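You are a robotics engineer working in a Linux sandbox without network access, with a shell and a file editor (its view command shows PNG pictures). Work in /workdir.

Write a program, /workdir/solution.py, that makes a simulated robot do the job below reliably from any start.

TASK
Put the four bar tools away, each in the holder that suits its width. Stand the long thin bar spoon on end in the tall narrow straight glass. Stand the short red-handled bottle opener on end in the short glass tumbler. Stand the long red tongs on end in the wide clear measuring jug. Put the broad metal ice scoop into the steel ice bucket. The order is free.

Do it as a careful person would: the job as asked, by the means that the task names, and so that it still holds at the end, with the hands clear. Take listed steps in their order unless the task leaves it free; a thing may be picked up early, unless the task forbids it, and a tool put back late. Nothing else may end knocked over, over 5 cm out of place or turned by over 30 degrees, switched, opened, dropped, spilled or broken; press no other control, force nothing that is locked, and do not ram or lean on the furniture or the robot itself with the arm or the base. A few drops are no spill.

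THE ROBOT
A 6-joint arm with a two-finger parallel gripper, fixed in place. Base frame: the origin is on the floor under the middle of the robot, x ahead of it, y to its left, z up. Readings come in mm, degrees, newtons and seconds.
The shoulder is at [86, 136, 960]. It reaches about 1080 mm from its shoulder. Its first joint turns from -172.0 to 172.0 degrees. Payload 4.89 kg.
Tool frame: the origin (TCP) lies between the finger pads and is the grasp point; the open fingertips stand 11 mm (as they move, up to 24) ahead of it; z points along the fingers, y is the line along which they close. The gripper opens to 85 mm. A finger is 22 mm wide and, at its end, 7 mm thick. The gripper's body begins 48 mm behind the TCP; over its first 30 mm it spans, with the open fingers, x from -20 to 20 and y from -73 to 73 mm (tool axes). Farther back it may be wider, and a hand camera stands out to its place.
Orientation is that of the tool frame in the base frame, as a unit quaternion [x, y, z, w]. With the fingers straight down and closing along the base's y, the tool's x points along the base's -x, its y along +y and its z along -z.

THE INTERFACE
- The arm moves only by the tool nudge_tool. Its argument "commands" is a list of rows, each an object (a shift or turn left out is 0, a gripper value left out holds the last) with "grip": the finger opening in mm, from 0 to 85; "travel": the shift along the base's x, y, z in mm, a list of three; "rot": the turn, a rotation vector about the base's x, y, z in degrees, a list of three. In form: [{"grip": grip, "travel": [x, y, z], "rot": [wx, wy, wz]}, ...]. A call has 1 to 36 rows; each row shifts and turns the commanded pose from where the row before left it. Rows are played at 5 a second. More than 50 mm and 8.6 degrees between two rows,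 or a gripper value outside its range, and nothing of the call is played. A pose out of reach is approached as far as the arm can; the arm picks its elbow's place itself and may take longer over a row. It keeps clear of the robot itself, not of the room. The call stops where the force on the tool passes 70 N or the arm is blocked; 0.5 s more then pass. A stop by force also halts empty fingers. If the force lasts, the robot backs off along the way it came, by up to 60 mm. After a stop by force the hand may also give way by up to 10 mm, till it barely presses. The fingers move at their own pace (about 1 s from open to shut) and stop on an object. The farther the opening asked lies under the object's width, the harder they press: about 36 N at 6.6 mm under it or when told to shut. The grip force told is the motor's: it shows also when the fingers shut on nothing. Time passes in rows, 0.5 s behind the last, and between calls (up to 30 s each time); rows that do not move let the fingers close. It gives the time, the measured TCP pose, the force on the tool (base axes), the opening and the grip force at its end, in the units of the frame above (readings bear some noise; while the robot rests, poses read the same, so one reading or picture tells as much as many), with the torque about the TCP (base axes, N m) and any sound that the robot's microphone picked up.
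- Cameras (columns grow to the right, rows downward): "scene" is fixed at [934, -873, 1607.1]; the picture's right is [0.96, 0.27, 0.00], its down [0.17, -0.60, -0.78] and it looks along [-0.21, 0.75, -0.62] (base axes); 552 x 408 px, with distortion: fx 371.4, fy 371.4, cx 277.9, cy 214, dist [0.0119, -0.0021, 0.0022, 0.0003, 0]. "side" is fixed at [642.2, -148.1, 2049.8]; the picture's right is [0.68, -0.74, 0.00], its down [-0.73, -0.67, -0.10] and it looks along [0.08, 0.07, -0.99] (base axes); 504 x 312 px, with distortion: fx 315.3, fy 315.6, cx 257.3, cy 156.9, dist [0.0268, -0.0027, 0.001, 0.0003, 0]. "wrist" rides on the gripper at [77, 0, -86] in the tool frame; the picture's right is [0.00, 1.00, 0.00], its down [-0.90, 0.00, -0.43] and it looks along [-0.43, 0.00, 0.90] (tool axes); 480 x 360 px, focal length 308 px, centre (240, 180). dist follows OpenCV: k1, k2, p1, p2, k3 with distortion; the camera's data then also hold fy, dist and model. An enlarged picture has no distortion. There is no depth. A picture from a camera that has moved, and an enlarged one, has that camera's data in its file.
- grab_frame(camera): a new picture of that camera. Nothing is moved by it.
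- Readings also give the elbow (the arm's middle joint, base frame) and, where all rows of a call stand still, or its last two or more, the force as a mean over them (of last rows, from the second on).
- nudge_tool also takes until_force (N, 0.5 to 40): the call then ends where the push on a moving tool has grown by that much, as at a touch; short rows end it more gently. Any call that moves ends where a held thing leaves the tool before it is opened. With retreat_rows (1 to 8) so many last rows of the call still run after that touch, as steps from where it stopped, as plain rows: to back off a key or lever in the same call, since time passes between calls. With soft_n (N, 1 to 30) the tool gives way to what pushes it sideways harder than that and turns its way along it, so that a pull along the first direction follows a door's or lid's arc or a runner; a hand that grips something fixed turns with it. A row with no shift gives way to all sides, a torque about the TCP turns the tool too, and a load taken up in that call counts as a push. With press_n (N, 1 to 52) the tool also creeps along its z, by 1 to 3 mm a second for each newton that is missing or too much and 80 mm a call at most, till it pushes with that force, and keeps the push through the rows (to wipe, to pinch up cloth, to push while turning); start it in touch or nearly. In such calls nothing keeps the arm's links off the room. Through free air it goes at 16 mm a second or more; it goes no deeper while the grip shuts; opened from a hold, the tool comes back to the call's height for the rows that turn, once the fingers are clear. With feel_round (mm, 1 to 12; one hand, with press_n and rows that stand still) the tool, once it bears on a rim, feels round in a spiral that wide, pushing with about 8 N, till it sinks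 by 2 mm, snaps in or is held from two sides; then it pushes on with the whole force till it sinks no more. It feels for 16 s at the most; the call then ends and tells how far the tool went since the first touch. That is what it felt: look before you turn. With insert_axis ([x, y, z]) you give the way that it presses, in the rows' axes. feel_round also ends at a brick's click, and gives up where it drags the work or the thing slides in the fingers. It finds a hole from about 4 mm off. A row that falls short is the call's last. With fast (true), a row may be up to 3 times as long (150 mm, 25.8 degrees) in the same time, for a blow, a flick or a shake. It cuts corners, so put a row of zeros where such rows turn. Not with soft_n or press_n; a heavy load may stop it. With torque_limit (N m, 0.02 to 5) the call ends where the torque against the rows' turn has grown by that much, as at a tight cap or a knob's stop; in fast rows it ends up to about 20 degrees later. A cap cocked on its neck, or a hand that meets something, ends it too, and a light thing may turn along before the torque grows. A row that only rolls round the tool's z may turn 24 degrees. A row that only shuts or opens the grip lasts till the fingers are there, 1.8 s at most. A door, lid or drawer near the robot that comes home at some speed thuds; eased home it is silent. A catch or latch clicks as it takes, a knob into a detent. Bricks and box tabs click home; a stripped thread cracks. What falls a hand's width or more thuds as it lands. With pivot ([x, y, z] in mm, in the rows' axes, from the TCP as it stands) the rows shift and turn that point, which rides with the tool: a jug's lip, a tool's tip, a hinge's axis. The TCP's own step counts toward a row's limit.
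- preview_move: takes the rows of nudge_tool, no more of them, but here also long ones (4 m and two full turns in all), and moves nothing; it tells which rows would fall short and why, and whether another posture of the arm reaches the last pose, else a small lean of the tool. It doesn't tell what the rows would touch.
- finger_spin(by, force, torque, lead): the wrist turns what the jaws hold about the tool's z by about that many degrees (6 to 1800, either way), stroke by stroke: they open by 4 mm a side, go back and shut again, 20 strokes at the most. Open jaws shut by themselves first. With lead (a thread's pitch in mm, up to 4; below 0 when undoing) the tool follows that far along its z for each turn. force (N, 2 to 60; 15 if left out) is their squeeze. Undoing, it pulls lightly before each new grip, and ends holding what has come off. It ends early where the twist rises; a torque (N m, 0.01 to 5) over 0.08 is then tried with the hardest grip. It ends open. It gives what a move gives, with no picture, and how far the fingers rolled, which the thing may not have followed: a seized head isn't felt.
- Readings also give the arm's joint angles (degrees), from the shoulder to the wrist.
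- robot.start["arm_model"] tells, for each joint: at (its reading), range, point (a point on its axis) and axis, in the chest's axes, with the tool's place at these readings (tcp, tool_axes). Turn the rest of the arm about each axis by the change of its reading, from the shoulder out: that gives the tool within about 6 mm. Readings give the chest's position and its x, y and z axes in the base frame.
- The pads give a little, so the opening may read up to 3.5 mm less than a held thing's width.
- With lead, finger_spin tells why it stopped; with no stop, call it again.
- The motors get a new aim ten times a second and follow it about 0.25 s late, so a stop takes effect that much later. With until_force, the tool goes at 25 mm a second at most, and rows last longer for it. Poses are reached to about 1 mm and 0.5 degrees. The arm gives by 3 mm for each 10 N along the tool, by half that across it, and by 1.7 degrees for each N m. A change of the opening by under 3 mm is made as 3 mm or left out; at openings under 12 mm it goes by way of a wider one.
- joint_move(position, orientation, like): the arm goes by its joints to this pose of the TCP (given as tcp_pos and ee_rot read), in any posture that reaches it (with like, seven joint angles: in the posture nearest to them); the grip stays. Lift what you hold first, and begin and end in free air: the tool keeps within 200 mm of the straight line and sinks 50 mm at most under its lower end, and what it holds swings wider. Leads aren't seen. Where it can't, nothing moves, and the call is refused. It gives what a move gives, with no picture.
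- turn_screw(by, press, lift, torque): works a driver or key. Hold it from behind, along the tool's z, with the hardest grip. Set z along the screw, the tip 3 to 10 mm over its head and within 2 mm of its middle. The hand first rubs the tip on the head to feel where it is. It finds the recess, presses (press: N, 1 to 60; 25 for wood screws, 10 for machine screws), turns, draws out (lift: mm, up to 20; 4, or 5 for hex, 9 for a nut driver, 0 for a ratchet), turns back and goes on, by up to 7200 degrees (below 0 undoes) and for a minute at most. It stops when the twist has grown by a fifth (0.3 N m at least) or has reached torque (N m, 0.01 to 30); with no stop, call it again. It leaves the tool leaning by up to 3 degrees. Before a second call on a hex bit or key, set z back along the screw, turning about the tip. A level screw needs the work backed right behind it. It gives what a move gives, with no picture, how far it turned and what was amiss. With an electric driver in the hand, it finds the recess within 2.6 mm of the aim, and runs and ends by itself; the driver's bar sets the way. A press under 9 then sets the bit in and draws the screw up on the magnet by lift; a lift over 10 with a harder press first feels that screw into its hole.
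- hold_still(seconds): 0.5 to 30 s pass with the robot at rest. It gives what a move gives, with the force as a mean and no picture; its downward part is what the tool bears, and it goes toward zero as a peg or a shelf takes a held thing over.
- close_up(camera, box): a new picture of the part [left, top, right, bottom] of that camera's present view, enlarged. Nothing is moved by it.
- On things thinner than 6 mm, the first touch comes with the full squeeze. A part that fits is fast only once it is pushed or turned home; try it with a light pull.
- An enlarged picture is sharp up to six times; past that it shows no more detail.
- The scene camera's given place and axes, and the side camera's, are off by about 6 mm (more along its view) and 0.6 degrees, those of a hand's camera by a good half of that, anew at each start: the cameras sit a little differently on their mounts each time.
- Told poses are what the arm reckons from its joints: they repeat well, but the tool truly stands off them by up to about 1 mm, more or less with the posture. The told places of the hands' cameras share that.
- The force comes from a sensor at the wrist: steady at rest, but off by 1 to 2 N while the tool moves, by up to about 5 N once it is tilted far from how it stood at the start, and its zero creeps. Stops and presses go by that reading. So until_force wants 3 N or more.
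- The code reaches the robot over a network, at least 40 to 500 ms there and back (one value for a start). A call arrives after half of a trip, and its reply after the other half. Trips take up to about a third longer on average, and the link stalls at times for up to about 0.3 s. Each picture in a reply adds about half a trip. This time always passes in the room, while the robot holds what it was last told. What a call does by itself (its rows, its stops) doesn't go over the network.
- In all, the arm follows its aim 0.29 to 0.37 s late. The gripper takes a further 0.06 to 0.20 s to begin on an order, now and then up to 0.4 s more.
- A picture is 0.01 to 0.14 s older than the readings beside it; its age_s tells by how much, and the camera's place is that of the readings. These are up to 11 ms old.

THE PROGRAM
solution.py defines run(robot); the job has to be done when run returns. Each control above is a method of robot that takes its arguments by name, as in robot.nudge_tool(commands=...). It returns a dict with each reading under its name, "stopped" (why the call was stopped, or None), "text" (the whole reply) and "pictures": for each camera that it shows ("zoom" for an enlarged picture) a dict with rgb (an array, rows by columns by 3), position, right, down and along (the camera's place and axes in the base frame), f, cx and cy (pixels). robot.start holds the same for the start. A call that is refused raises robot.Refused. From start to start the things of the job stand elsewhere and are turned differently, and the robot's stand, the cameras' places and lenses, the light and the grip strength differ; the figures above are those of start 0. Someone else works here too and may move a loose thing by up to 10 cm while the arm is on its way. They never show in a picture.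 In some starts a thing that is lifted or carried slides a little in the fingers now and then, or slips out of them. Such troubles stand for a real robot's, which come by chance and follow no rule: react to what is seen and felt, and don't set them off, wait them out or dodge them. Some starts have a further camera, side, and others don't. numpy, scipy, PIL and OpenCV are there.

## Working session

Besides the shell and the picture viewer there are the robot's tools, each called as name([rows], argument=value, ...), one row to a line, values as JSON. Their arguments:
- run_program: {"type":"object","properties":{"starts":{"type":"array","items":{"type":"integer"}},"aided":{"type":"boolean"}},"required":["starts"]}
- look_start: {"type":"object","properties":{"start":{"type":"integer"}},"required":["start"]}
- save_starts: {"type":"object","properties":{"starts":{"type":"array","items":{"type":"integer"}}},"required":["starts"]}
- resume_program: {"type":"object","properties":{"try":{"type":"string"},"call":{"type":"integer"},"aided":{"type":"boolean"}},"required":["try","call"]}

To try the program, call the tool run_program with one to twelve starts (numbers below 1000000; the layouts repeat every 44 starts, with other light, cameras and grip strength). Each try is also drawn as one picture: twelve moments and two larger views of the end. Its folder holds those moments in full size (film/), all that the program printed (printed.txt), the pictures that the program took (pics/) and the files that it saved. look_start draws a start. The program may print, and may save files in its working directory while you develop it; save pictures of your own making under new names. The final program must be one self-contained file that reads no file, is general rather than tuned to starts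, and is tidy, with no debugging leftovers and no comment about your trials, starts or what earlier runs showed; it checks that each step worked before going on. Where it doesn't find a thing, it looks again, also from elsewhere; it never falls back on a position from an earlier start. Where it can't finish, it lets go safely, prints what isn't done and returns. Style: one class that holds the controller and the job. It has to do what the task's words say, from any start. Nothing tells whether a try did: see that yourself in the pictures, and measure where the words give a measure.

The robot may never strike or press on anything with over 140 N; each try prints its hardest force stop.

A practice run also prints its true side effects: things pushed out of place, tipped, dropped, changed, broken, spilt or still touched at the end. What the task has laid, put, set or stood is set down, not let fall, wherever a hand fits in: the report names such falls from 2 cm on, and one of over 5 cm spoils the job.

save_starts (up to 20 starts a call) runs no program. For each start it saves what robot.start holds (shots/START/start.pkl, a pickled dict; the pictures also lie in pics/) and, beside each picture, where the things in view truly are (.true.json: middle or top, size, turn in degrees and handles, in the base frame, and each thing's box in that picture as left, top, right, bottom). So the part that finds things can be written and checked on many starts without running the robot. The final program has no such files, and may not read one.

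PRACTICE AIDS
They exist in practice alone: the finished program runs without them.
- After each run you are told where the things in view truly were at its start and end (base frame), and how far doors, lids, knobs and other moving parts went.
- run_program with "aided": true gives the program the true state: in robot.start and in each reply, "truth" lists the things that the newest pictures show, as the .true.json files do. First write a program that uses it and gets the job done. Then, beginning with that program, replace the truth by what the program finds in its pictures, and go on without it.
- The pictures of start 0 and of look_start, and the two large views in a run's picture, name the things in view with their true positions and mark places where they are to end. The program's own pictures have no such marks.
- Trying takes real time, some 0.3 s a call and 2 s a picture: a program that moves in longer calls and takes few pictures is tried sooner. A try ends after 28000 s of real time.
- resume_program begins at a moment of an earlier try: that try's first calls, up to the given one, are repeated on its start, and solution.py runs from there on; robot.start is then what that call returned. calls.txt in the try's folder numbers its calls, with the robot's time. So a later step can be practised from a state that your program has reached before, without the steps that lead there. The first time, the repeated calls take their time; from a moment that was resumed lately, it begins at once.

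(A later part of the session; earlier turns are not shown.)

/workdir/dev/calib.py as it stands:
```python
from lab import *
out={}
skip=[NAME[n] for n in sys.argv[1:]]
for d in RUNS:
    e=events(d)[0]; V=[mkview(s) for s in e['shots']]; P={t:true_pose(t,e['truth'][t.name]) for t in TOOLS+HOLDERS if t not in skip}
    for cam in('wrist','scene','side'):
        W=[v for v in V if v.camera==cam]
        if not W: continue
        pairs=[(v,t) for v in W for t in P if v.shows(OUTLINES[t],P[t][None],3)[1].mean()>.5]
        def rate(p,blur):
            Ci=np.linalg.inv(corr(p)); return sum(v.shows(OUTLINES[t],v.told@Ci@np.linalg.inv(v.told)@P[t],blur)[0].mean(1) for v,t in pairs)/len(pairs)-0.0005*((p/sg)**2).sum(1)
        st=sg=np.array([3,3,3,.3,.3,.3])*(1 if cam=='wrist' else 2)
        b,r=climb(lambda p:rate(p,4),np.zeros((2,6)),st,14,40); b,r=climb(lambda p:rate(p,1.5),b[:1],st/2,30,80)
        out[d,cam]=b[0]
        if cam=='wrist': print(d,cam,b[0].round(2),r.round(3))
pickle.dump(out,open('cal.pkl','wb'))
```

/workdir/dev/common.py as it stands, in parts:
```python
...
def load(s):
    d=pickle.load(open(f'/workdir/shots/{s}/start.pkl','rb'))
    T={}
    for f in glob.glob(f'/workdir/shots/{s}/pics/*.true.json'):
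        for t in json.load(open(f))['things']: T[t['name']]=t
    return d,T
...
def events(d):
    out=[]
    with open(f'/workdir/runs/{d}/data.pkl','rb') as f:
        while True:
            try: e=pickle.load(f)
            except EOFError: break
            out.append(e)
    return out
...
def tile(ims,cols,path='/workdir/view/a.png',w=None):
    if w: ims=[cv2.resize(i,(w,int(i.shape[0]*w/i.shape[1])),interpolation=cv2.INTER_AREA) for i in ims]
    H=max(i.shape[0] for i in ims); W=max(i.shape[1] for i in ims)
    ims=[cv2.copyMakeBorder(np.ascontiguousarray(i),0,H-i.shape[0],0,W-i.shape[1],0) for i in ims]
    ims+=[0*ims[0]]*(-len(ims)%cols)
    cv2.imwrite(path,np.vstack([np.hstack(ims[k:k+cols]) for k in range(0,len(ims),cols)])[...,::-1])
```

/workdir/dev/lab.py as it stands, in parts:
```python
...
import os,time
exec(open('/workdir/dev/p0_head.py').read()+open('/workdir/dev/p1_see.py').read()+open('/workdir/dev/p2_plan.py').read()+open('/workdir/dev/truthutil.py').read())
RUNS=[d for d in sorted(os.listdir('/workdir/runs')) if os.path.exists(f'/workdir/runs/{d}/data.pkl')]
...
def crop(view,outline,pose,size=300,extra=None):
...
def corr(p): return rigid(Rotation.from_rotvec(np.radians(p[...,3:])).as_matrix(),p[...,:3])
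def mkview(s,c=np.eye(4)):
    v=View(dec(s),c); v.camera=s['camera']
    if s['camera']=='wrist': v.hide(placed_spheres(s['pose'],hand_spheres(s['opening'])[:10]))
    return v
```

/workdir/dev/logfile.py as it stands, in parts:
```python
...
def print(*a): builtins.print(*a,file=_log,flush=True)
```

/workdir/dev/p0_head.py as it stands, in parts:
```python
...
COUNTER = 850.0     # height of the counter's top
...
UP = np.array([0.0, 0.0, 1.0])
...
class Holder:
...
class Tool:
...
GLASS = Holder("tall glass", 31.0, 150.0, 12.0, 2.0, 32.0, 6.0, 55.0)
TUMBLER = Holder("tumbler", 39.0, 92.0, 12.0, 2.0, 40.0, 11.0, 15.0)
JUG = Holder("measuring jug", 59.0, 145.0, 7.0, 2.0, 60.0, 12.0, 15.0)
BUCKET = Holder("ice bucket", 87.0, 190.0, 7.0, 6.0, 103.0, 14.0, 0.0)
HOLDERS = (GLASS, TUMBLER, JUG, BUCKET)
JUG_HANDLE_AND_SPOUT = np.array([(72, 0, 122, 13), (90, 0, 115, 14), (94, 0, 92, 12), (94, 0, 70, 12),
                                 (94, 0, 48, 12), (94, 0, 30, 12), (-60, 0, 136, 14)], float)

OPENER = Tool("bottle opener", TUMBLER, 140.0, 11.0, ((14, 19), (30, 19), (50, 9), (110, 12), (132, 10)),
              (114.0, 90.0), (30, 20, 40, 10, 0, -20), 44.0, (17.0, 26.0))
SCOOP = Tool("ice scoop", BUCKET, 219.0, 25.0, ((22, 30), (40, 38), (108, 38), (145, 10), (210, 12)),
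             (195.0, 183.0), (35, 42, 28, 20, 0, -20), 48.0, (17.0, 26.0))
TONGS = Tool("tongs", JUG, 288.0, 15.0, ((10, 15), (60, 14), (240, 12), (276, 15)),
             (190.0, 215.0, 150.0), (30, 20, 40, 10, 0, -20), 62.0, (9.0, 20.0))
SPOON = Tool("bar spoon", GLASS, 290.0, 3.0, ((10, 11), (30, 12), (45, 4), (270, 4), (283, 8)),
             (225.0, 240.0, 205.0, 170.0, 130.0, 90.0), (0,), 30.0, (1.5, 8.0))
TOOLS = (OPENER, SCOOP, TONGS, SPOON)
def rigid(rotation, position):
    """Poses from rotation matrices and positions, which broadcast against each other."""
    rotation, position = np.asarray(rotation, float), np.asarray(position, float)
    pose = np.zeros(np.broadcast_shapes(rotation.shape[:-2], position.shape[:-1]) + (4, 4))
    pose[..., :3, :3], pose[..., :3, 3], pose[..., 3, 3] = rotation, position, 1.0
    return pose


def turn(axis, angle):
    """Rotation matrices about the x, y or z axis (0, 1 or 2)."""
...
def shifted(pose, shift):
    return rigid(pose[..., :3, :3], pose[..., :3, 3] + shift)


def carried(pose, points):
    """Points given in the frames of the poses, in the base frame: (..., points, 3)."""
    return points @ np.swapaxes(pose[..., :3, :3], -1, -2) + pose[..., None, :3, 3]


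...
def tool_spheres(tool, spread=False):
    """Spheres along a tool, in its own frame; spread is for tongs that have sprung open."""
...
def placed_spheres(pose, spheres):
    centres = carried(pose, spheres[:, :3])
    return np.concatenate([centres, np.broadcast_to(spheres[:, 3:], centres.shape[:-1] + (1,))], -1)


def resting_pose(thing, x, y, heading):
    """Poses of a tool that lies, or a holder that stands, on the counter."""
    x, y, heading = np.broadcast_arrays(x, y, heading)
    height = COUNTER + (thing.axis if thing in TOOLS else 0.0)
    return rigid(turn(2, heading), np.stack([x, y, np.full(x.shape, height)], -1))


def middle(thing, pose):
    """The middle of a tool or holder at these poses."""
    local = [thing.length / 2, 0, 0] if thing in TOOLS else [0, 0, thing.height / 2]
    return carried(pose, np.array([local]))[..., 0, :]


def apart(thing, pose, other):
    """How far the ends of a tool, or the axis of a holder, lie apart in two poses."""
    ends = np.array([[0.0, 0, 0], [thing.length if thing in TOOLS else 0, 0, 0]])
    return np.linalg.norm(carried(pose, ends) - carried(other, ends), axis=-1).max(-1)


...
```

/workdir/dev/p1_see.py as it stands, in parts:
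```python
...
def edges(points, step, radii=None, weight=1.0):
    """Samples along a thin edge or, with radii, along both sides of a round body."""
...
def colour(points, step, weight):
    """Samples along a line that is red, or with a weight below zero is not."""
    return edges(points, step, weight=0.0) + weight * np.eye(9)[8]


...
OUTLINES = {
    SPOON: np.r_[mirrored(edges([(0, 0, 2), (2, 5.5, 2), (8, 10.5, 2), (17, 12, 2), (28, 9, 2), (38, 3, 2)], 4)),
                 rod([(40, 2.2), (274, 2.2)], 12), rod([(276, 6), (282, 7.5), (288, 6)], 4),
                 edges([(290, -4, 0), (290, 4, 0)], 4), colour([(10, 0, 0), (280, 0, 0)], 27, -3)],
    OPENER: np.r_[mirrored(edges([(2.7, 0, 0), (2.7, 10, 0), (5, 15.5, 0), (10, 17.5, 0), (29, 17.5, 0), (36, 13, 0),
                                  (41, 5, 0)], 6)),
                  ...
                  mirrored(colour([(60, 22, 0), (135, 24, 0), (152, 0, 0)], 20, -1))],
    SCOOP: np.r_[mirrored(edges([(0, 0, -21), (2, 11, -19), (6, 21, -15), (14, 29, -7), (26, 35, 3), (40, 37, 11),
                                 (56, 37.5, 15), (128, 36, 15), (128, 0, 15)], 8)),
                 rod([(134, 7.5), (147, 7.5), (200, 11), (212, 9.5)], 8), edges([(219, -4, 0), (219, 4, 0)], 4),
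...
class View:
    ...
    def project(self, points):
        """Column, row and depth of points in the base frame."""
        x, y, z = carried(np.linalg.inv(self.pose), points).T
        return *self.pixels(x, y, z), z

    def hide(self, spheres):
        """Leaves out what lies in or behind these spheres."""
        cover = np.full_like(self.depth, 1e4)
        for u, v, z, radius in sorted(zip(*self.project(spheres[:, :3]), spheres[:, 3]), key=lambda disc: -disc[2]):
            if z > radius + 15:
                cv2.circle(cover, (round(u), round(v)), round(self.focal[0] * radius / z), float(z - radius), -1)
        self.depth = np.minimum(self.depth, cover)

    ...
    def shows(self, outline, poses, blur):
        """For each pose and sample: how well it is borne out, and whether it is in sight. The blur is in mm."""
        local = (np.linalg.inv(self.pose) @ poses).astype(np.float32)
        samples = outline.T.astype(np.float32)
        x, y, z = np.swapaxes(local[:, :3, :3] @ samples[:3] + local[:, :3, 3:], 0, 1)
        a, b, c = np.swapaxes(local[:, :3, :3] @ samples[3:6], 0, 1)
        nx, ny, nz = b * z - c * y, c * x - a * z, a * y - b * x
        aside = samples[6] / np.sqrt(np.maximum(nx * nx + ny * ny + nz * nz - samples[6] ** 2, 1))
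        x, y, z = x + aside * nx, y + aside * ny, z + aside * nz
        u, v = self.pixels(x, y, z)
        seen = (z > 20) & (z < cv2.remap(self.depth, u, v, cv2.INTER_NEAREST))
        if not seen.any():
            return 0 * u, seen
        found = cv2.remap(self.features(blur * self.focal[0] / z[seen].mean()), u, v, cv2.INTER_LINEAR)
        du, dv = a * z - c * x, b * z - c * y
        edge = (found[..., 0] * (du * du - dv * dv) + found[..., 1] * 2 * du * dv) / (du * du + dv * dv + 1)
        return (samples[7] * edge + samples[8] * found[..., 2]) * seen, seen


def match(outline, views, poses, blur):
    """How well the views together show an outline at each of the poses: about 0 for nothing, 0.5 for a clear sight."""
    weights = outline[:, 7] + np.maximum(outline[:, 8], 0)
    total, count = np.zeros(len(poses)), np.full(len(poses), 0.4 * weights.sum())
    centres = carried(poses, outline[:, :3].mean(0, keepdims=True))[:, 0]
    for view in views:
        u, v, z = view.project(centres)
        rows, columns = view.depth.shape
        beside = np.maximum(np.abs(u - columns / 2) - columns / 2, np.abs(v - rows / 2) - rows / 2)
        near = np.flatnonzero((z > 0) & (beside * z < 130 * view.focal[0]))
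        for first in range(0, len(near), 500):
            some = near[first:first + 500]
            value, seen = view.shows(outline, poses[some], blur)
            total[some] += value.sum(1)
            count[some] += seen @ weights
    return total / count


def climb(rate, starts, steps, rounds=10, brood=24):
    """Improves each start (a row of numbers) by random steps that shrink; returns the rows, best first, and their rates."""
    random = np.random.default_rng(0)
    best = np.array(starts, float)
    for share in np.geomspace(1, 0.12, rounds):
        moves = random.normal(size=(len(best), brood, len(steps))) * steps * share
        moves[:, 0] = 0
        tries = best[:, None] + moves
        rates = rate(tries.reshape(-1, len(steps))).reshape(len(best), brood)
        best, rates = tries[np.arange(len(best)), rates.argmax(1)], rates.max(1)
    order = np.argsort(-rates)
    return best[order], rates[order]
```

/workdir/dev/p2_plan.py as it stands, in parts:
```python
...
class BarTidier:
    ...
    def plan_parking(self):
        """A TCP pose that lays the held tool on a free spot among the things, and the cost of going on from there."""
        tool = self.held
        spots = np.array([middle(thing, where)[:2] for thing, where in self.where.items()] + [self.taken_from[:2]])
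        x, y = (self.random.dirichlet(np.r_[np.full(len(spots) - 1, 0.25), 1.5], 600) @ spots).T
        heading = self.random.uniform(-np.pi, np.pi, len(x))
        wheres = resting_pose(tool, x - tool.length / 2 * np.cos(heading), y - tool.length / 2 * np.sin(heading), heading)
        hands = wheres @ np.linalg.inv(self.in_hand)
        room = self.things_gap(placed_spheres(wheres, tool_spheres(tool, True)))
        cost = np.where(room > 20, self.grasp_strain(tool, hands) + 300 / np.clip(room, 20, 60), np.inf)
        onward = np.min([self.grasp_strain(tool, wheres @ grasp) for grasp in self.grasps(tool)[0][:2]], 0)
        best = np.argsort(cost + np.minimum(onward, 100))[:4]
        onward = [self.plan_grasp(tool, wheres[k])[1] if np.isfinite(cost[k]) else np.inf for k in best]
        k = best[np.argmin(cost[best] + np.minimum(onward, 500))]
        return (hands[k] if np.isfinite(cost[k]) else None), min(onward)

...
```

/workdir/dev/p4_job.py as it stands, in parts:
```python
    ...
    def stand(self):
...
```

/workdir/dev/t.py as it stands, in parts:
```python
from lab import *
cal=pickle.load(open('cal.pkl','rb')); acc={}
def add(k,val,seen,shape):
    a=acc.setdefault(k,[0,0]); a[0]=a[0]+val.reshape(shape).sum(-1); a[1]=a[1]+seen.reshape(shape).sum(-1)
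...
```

View /workdir/view/a.png

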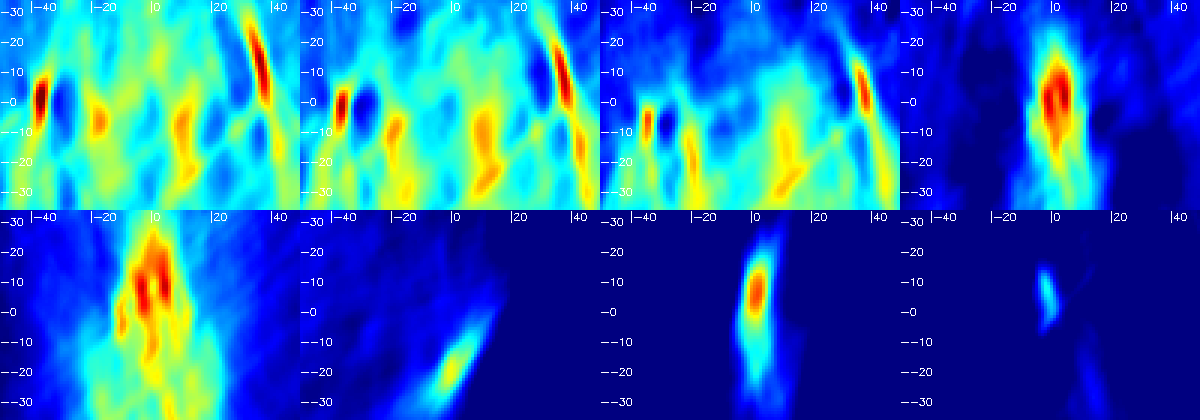

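```bash
cd /workdir/dev; python3 - <<'E'
s=open('p1_see.py').read()
s=s.replace('''[(0, 0, -21), (2, 11, -19), (6, 21, -15), (14, 29, -7), (26, 35, 3), (40, 37, 11),
                                 (56, 37.5, 15), (128, 36, 15), (128, 0, 15)]''','''[(0, 0, -21), (1.5, 11, -20), (7, 21, -17), (14, 29, -11), (26, 35, -4), (40, 37, 1),
                                 (56, 37.5, 4), (129, 36, 5), (129, 0, 5)]''')
a=s.index('def match('); b=s.index('def climb(')
s=s[:a]+'''def tally(outline, views, poses, blur):
    """For each pose and sample, summed over the views: how well it is borne out, and how often it is in sight."""
    total, count = np.zeros((2, len(poses), len(outline)), np.float32)
    centres = carried(poses, outline[:, :3].mean(0, keepdims=True))[:, 0]
    size = np.linalg.norm(outline[:, :3].std(0)) * 1.5 + 10
    for view in views:
        u, v, z = view.project(centres)
        rows, columns = view.depth.shape
        beside = np.maximum(np.abs(u - columns / 2) - columns / 2, np.abs(v - rows / 2) - rows / 2)
        near = np.flatnonzero((z > 0) & (beside * z < size * view.focal[0]))
        for some in np.array_split(near, 1 + len(near) * len(outline) // 100000) if len(near) else ():
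            value, seen = view.shows(outline, poses[some], blur)
            total[some] += value
            count[some] += seen
    return total, count


def match(outline, views, poses, blur):
    """How well the views together show an outline at each of the poses: about 0 for nothing, 0.4 for a clear sight."""
    weights = outline[:, 7] + np.maximum(outline[:, 8], 0)
    total, count = tally(outline, views, poses, blur)
    return total.sum(1) / ((count + 0.4) @ weights)


'''+s[b:]
s+='''

def peaks(rates, count):
    """Rows and columns of the highest separate peaks of a map."""
    rows, columns = np.nonzero(rates == cv2.dilate(rates, np.ones((7, 7))))
    best = np.argsort(-rates[rows, columns])[:count]
    return rows[best], columns[best]


def likely_stands(holder, views, low, high):
    """Places (see posed) between two corners of the counter where a holder may well stand."""
    x, y = np.meshgrid(np.arange(low[0], high[0], 7), np.arange(low[1], high[1], 7))
    places = resting(holder, x, y, 0)
    rates = match(OUTLINES[holder][::2], views, posed(holder, places).reshape(-1, 4, 4), 4.5)
    return places[peaks(rates.reshape(x.shape), 6)]


def likely_lies(tool, views, low, high, lift=0.0):
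    """Places between two corners of the counter where a tool may well lie; its outline is slid over a plan view."""
    cell = 3.0
    half = int(tool.length / 2 / cell) + 10
    x, y = np.meshgrid(*(np.arange(a - half * cell, b + half * cell, cell) for a, b in zip(low, high)))
    probes = np.array([(0, 0, 0, np.cos(a), np.sin(a), 0, 0, 1, 0) for a in np.radians((0, 90, 45, 135))]
                      + [(0, 0, 0, 1, 0, 0, 0, 0, 1)])
    points = np.c_[x.ravel(), y.ravel(), np.full(x.size, COUNTER + tool.axis + lift)]
    total, count = tally(probes, views, rigid(np.eye(3), points), 4.0)
    plan = ((total / (count + 0.4)) @ np.float32([[0.5, 0, 0], [-0.5, 0, 0], [0, 0.5, 0], [0, -0.5, 0], [0, 0, 1]]))
    outline = OUTLINES[tool]
    spots = outline[:, :3] + outline[:, 6:7] * np.cross(outline[:, 3:6], -UP) - [tool.length / 2, 0, 0]
    headings = np.linspace(0, 2 * np.pi, int(tool.length / 3), endpoint=False)
    rates = []
    for heading in headings:
        columns, rows, _ = np.rint(spots @ turn(2, heading).T / cell + half).astype(int).T
        doubled = 2 * (np.arctan2(outline[:, 4], outline[:, 3]) + heading)
        stencil = np.zeros((2 * half + 1, 2 * half + 1, 3), np.float32)
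        np.add.at(stencil, (rows, columns), np.c_[outline[:, 7] * np.cos(doubled), outline[:, 7] * np.sin(doubled), outline[:, 8]])
        rates.append(cv2.matchTemplate(plan.reshape(x.shape + (3,)), stencil, cv2.TM_CCORR))
    rows, columns = peaks(np.max(rates, 0), 6)
    heading = headings[np.argmax(rates, 0)[rows, columns]]
    places = np.concatenate([resting(tool, x[rows + half, columns + half], y[rows + half, columns + half], heading + flip)
                             for flip in (0, np.pi)])
    return places + [0, 0, lift, 0, 0, 0]


def settle(thing, views, places, steps, blurs=(4.0, 1.6)):
    """Fits a thing to the views from some likely places; returns its best pose and how well that is shown."""
    for blur in blurs:
        places, rates = climb(lambda tries: match(OUTLINES[thing], views, posed(thing, tries), blur),
                              places, np.multiply(steps, blur), rounds=3 * np.count_nonzero(steps))
        places = places[:3]
    return posed(thing, places[0]), rates[0]


def find(thing, views, low, high):
    """The best pose for a thing that rests between two corners of the counter, and how well that is shown."""
    if thing in HOLDERS:
        return settle(thing, views, likely_stands(thing, views, low, high), (1, 1, 0, 0, 0, 0))
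    return settle(thing, views, likely_lies(thing, views, low, high), (1, 1, 0, 1.5 / thing.length, 0, 0))


def fit_camera(views, where, error, moving):
    """Corrects the views of one camera, whose pose is off by about that many mm, so that they fit the things.

    A camera that moves sees each thing from several places; only its views' agreement counts then.
    """
    sights = {thing: [view for view in views if view.shows(OUTLINES[thing], pose[None], 4.0)[1].mean() > 0.5]
              for thing, pose in where.items()}
    spread = np.repeat([error, np.radians(error / 10)], 3)

    def correction(numbers):
        return rigid(Rotation.from_rotvec(numbers[..., 3:]).as_matrix(), numbers[..., :3])

    def rate(tries, blur):
        total = -0.01 * ((tries / spread) ** 2).sum(1)
        undo = np.linalg.inv(correction(tries))
        for thing, seen_in in sights.items():
            poses = [view.pose @ undo @ np.linalg.inv(view.told) @ where[thing] for view in seen_in]
            if moving and poses:
                centre = middle(thing, where[thing])
                drifts = [(middle(thing, pose) - centre, view.pose[:3, 3] - centre) for view, pose in zip(seen_in, poses)]
                drift = np.mean([shift - np.outer(shift[:, 2] / ray[2], ray) for shift, ray in drifts], 0)
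                poses = [shifted(pose, -drift) for pose in poses]
            total = total + sum(view.shows(OUTLINES[thing], pose, blur)[0].mean(1) for view, pose in zip(seen_in, poses))
        return total

    now = np.linalg.inv(views[0].told) @ views[0].pose
    best = np.tile(np.r_[now[:3, 3], Rotation.from_matrix(now[:3, :3]).as_rotvec()], (1 if moving else 5, 1))
    best, _ = climb(lambda tries: rate(tries, 4.0), best, spread * (1 if moving else 1.5), 12, 40)
    best, _ = climb(lambda tries: rate(tries, 1.6), best[:1], spread / 2, 25, 60)
    for view in views:
        view.pose = view.told @ correction(best[0])
    return correction(best[0])
'''
open('p1_see.py','w').write(s)
s=open('p0_head.py').read()
a=s.index('def resting_pose'); b=s.index('def middle')
s=s[:a]+'''def own_middle(thing):
    return np.array([thing.length / 2, 0, 0] if thing in TOOLS else [0, 0, thing.height / 2])


def posed(thing, place):
    """Poses from places; a place is the x, y and z of a thing's middle, its heading, its pitch and its roll."""
    rotation = turn(2, place[..., 3]) @ turn(1, place[..., 4]) @ turn(0, place[..., 5])
    return rigid(rotation, place[..., :3] - rotation @ own_middle(thing))


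def place_of(thing, pose):
    return np.r_[middle(thing, pose), Rotation.from_matrix(pose[:3, :3]).as_euler("ZYX")]


def resting(thing, x, y, heading):
    """Places of a tool that lies, or a holder that stands, on the counter."""
    height = COUNTER + (thing.axis if thing in TOOLS else thing.height / 2)
    return np.stack(np.broadcast_arrays(x, y, height, heading, 0.0, 0.0), -1)


'''+s[b:]
s=s.replace('''    """The middle of a tool or holder at these poses."""
    local = [thing.length / 2, 0, 0] if thing in TOOLS else [0, 0, thing.height / 2]
    return carried(pose, np.array([local]))[..., 0, :]''','''    return pose[..., :3, :3] @ own_middle(thing) + pose[..., :3, 3]''')
s=s.replace('SCOOP = Tool("ice scoop", BUCKET, 219.0, 25.0','SCOOP = Tool("ice scoop", BUCKET, 219.0, 27.0')
s=s.replace('BUCKET = Holder("ice bucket", 87.0, 190.0, 7.0, 6.0','BUCKET = Holder("ice bucket", 90.5, 190.0, 7.0, 5.0').replace('JUG = Holder("measuring jug", 59.0','JUG = Holder("measuring jug", 59.5')
s=s.replace('[(72, 0, 122, 13), (90, 0, 115, 14), (94, 0, 92, 12), (94, 0, 70, 12),\n                                 (94, 0, 48, 12), (94, 0, 30, 12), (-60, 0, 136, 14)]','[(72, 0, 129, 13), (92, 0, 120, 14), (96, 0, 95, 13), (95, 0, 70, 13),\n                                 (94, 0, 45, 13), (-60, 0, 136, 14)]')
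open('p0_head.py','w').write(s)
s=open('p2_plan.py').read()
s=s.replace('''        heading = self.random.uniform(-np.pi, np.pi, len(x))
        wheres = resting_pose(tool, x - tool.length / 2 * np.cos(heading), y - tool.length / 2 * np.sin(heading), heading)
''','''        wheres = posed(tool, resting(tool, x, y, self.random.uniform(-np.pi, np.pi, len(x))))
''')
open('p2_plan.py','w').write(s)
E
cat > truthutil.py <<'E'
def true_pose(thing,t):
    a=np.radians(t['yaw']); d=np.array([np.cos(a),np.sin(a)]); c=np.array(t['centre'][:2]); e=np.array([d[1],-d[0]])
    if thing in HOLDERS: return posed(thing,resting(thing,*(c-(15*d if thing is JUG else 0)),a))
    if thing is SCOOP: return posed(thing,resting(thing,*c,a))
    if thing is TONGS: c=c-10*d+14.5*e*np.cos(np.radians(t['tilt']))
    return posed(thing,resting(thing,*c,a+np.pi))
E
cat > t_find.py <<'E'
from lab import *
low,high=(290,-900),(1130,580)
order=(BUCKET,TONGS,SCOOP,OPENER,SPOON,TUMBLER,GLASS,JUG)
print([t.name[-5:] for t in order])
for d in RUNS[int(sys.argv[1])::2]:
    e=events(d)[0]; V=[mkview(s) for s in e['shots']]; P={t:true_pose(t,e['truth'][t.name]) for t in order}
    W=[v for v in V if v.camera=='wrist']; t0=time.time(); where={}; o=''
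    for t in order:
        c=likely_stands(t,W,low,high) if t in HOLDERS else likely_lies(t,W,low,high)
        st=(1,1,0,0,0,0) if t in HOLDERS else (1,1,0,1.5/t.length,0,0)
        R=[settle(t,W,p[None],st) for p in c]; where[t],r=max(R,key=lambda x:x[1])
        f=max([x[1] for x in R if apart(t,x[0],P[t])>25]+[0])
        o+=f' {r:.2f}/{f:.2f}'+('!' if apart(t,where[t],P[t])>25 else ' ')
    err=lambda:' '.join(f'{apart(t,where[t],P[t]):4.1f}' for t in order)
    print(d[4:],o,f'{time.time()-t0:.0f}s'); s='   '+err(); t0=time.time()
    for k in range(2):
        fit_camera(W,where,3.,True)
        for t in order: where[t],r=settle(t,W,place_of(t,where[t])[None],(1,1,0,0,0,0) if t in HOLDERS else (1,1,0,1.5/t.length,0,0),(2.5,1.3))
        s+=' | '+err()
    print(s,f'{time.time()-t0:.0f}s')
E
export OMP_NUM_THREADS=1; (python3 t_find.py 0 > /tmp/a.txt &  python3 t_find.py 1 > /tmp/b.txt; wait); cat /tmp/a.txt /tmp/b.txt
```

```text
['ucket', 'tongs', 'scoop', 'pener', 'spoon', 'mbler', 'glass', 'g jug']
start10  0.33/0.13  0.64/0.31  0.41/0.26  0.55/0.46  0.34/0.34! 0.46/0.23  0.50/0.17  0.40/0.16  10s
    1.8  4.2  3.1  5.6 912.6  2.2  1.7  4.8 |  1.4  1.9  1.5  4.5 908.0  1.4  1.6  1.2 |  1.6  1.8  1.5  4.8 906.4  1.4  2.0  1.3 1s
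start1  0.34/0.11  0.60/0.31  0.37/0.24  0.63/0.49  0.33/0.33! 0.42/0.22  0.51/0.16  0.39/0.15  11s
    3.3  2.1  9.5  3.1 1069.4  4.4  2.5  2.3 |  1.8  1.3  9.6  2.5 1070.5  3.3  2.7  1.2 |  1.5  1.6 10.4  3.0 1071.1  2.8  3.0  1.3 1s
start12  0.37/0.09  0.66/0.33  0.41/0.29  0.57/0.41  0.33/0.33! 0.43/0.21  0.39/0.16  0.49/0.16  10s
    3.2  3.5  3.9  2.1 977.0  2.6  1.4  2.8 |  0.7  2.4  2.0  1.8 979.2  1.1  2.2  0.8 |  0.4  3.1  2.4  1.7 979.5  1.0  2.0  0.8 1s
start15  0.32/0.12  0.62/0.32  0.44/0.22  0.59/0.43  0.33/0.33! 0.46/0.20  0.44/0.17  0.46/0.15  10s
    9.7  7.2  9.5  9.8 918.9  9.4  9.0  7.5 |  2.1  1.6  2.8  4.8 919.9  0.9  1.1  1.9 |  2.5  1.7  3.3  4.9 917.3  1.3  1.2  2.2 1s
start2  0.29/0.13  0.50/0.23  0.33/0.23  0.53/0.48  0.33/0.33! 0.30/0.19  0.36/0.14  0.37/0.16  10s
   10.0  8.4  8.6  9.5 950.5 12.0 10.7  9.4 |  0.9  1.3  5.9  0.9 943.6  2.2  1.4  1.1 |  0.8  2.0  5.7  0.6 942.6  1.5  0.8  1.0 1s
start4  0.29/0.12  0.65/0.33  0.38/0.23  0.59/0.44  0.31/0.31! 0.46/0.21  0.35/0.20  0.37/0.20  10s
    7.8  7.3  8.7  7.9 321.1  6.2  6.0  6.3 |  2.0  3.8  2.6  3.5 323.2  1.9  1.5  1.4 |  0.8  2.9  2.5  3.0 324.0  0.5  0.9  0.6 1s
start7  0.31/0.11  0.62/0.34  0.47/0.28  0.63/0.53  0.31/0.31! 0.47/0.19  0.36/0.17  0.41/0.15  11s
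    5.5  5.5  5.8  6.2 965.5  6.8  7.9  4.2 |  2.3  1.0  2.1  3.7 964.8  1.8  2.0  2.0 |  2.4  1.1  2.4  3.7 964.8  2.0  2.2  2.3 1s
['ucket', 'tongs', 'scoop', 'pener', 'spoon', 'mbler', 'glass', 'g jug']
start23  0.36/0.10  0.47/0.22  0.42/0.25  0.63/0.51  0.33/0.33! 0.49/0.20  0.45/0.16  0.41/0.17  10s
    7.0  8.5 10.6  7.2 814.9  5.8  6.9  6.8 |  0.5  3.6  6.2  1.1 819.0  1.3  1.2  0.7 |  0.7  3.3  6.4  1.1 819.2  1.6  1.4  0.2 1s
start11  0.38/0.12  0.67/0.38  0.42/0.28  0.67/0.50  0.35/0.35! 0.50/0.20  0.53/0.16  0.48/0.16  11s
    3.6  2.6  7.5  6.1 849.9  3.4  4.2  4.7 |  2.7  2.0  7.0  4.9 850.6  2.5  3.8  3.9 |  2.2  1.4  5.8  4.7 850.1  2.3  3.5  3.3 1s
start13  0.37/0.13  0.64/0.32  0.36/0.23  0.52/0.47  0.34/0.34! 0.43/0.22  0.45/0.16  0.45/0.19  10s
    2.8  4.9  4.0  5.5 1042.7  3.2  3.2  3.3 |  0.3  3.1  9.3  3.0 1041.6  1.8  1.7  1.1 |  0.3  2.4  9.3  3.0 1041.4  1.7  1.7  0.9 1s
start18  0.29/0.13  0.54/0.27  0.44/0.25  0.54/0.43  0.32/0.32! 0.46/0.19  0.42/0.17  0.40/0.19  10s
    8.6  7.5  8.5  8.7 1131.9  6.5  6.2  5.8 |  4.0  3.3  1.8  4.3 1127.6  2.1  2.5  2.6 |  2.3  2.9  2.8  2.6 1126.9  3.2  1.7  1.1 1s
start3  0.30/0.13  0.57/0.32  0.35/0.22  0.55/0.45  0.32/0.32! 0.40/0.20  0.47/0.20  0.43/0.18  10s
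    3.5  3.0  8.6  4.4 1091.3  3.7  2.8  3.4 |  0.7  2.2  9.9  1.1 1084.7  0.3  0.5  0.7 |  1.1  2.6  9.7  1.1 1083.8  0.3  0.5  0.8 1s
start6  0.26/0.10  0.67/0.37  0.40/0.30  0.59/0.47  0.31/0.31! 0.41/0.22  0.53/0.17  0.37/0.15  11s
    5.4  5.3 11.1  4.2 1037.5  2.6  2.7  3.1 |  1.1  2.7  9.6  1.0 1037.7  2.3  1.7  0.9 |  1.1  2.5  2.9  1.5 1037.2  4.4  1.6  1.5 1s
start9  0.33/0.13  0.59/0.29  0.39/0.25  0.59/0.50  0.33/0.33! 0.50/0.22  0.42/0.17  0.42/0.17  10s
    5.1  4.6 12.9  5.4 1008.9  3.3  5.4  4.8 |  2.3  3.4 14.7  3.3 1005.9  3.4  3.2  2.0 |  1.6  3.0 15.1  2.4 1004.1  1.6  2.0  1.3 1s
```

```bash
cd /workdir/dev; python3 - <<'E'
s=open('p1_see.py').read()
s=s.replace('''edges([(290, -4, 0), (290, 4, 0)], 4), colour([(10, 0, 0), (280, 0, 0)], 27, -3)],''','''edges([(290, -4, 0), (290, 4, 0)], 4), colour([(10, 0, 0), (280, 0, 0)], 27, -3),
                 edges([(-45, 0, 0), (-9, 0, 0)], 9, weight=-4), edges([(299, 0, 0), (335, 0, 0)], 9, weight=-4)],''')
s=s.replace("weights = outline[:, 7] + np.maximum(outline[:, 8], 0)","weights = np.maximum(outline[:, 7:], 0).sum(1)")
s=s.replace("half = int(tool.length / 2 / cell) + 10","half = int(tool.length / 2 / cell) + 16")
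s=s.replace('''    return settle(thing, views, likely_lies(thing, views, low, high), (1, 1, 0, 1.5 / thing.length, 0, 0))''','''    return settle(thing, views, likely_lies(thing, views, low, high), (1, 1, 0, 1.5 / thing.length, 0, 0.03))''')
open('p1_see.py','w').write(s)
s=open('t_find.py').read()
s=s.replace("1.5/t.length,0,0)","1.5/t.length,0,0.03)").replace("order=(BUCKET,TONGS,SCOOP,OPENER,SPOON,TUMBLER,GLASS,JUG)","order=(TONGS,SCOOP,OPENER,SPOON)")
s=s[:s.index("    err=lambda")]+'''    print(d[4:],o,' '.join(f'{apart(t,where[t],P[t]):4.1f}' for t in order),[round(np.degrees(place_of(t,where[t])[5])) for t in order])\n'''
s=s.replace("V=[mkview(s) for s in e['shots']]","V=[mkview(s,corr(cal[d,s['camera']])) for s in e['shots']]").replace("low,high=","cal=pickle.load(open('cal.pkl','rb'))\nlow,high=")
s=s.replace("        f=max(","        if t is TONGS: [v.hide(placed_spheres(where[t],tool_spheres(t,True))) for v in W]\n        f=max(")
open('t_find2.py','w').write(s)
E
export OMP_NUM_THREADS=1; python3 calib.py >/dev/null; (python3 t_find2.py 0 > /tmp/a.txt &  python3 t_find2.py 1 > /tmp/b.txt; wait); cat /tmp/a.txt /tmp/b.txt
```

```text
['tongs', 'scoop', 'pener', 'spoon']
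start10  0.68/0.34  0.54/0.32  0.58/0.47  0.39/0.39!  0.5  1.2  2.1 915.0 [3, 12, 17, 38]
start1  0.63/0.33  0.42/0.26  0.63/0.50  0.37/0.37!  0.4 14.8  1.9 989.4 [-4, 15, -24, -25]
start12  0.69/0.39  0.48/0.31  0.62/0.42  0.38/0.38!  3.4  1.4  1.5 983.7 [0, 10, 1, 31]
start15  0.66/0.34  0.48/0.28  0.65/0.47  0.37/0.37!  1.0  0.9  2.8 834.8 [0, 3, 5, -16]
start2  0.52/0.25  0.42/0.26  0.59/0.49  0.39/0.39!  1.0  4.8  1.5 928.1 [8, 8, 0, -53]
start4  0.68/0.35  0.47/0.29  0.63/0.45  0.41/0.41!  1.4  2.2  1.9 921.9 [-3, 7, -9, -19]
start7  0.66/0.36  0.55/0.31  0.70/0.55  0.36/0.36!  1.4  2.3  1.9 971.8 [-2, 8, 2, -39]
['tongs', 'scoop', 'pener', 'spoon']
start23  0.60/0.28  0.50/0.28  0.68/0.53  0.39/0.39!  2.6  1.6  0.8 899.8 [-2, 8, -6, 42]
start11  0.67/0.37  0.47/0.28  0.67/0.51  0.53/0.53!  1.5  3.4  1.8 894.2 [-6, 11, 9, 52]
start13  0.64/0.32  0.42/0.29  0.53/0.47  0.42/0.42!  2.9  3.2  0.6 1011.5 [1, 9, 10, -57]
start18  0.63/0.33  0.51/0.38  0.62/0.48  0.42/0.42!  2.1  2.9  1.8 1064.0 [-2, 6, 10, -28]
start3  0.74/0.39  0.47/0.29  0.63/0.46  0.42/0.42!  1.5  5.8  2.0 958.0 [4, 8, 7, -30]
start6  0.69/0.37  0.52/0.30  0.59/0.47  0.33/0.33!  0.9  2.7  2.1 876.2 [-4, 10, 3, -27]
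start9  0.59/0.27  0.42/0.26  0.60/0.50  0.38/0.38!  1.4 15.8  1.5 1047.0 [-8, 12, 5, 35]
```

```bash
cd /workdir/dev; python3 - <<'E'
s=open('p1_see.py').read()
s=s.replace("        return (samples[7] * edge + samples[8] * found[..., 2]) * seen, seen","        edge = np.where(samples[7] < 0, np.maximum(edge, 0), edge)\n        return (samples[7] * edge + samples[8] * found[..., 2]) * seen, seen")
open('p1_see.py','w').write(s)
E
cat > t.py <<'E'
from lab import *
cal=pickle.load(open('cal.pkl','rb')); ims=[]
low,high=(290,-900),(1130,580); t=SPOON
for d in RUNS[:6]:
    e=events(d)[0]; V=[mkview(s,corr(cal[d,s['camera']])) for s in e['shots']]; P=true_pose(t,e['truth'][t.name])
    W=[v for v in V if v.camera=='wrist']; st=(1,1,0,1.5/t.length,0,0)
    R=[settle(t,W,p[None],st) for p in likely_lies(t,W,low,high)[:6]]; tr=settle(t,W,place_of(t,P)[None],st)
    F,f=max([x for x in R if np.linalg.norm(middle(t,x[0])-middle(t,P))>25],key=lambda x:x[1])
    print(d,round(tr[1],2),round(apart(t,tr[0],P),1),round(f,2),place_of(t,F).round(1))
    for Q in (tr[0],F):
        v=max(W,key=lambda v:v.shows(OUTLINES[t],Q[None],3)[1].mean()); ims.append(crop(v,OUTLINES[t],Q,330))
tile(ims,4)
E
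python3 t.py
```

```text
008_start10 0.13 9.6 0.31 [ 456.9 -191.2  853.    -1.5    0.     0. ]
008_start23 0.22 1.8 0.34 [409.6 352.8 853.    1.5   0.    0. ]
009_start1 0.12 9.1 0.32 [746.5 495.6 853.   -0.    0.    0. ]
009_start11 0.29 0.8 0.34 [409.9 400.7 853.    1.5   0.    0. ]
009_start12 0.27 1.5 0.3 [836.9 494.8 853.    3.1   0.    0. ]
009_start13 0.18 4.1 0.31 [361.8  -4.1 853.    1.6   0.    0. ]
```

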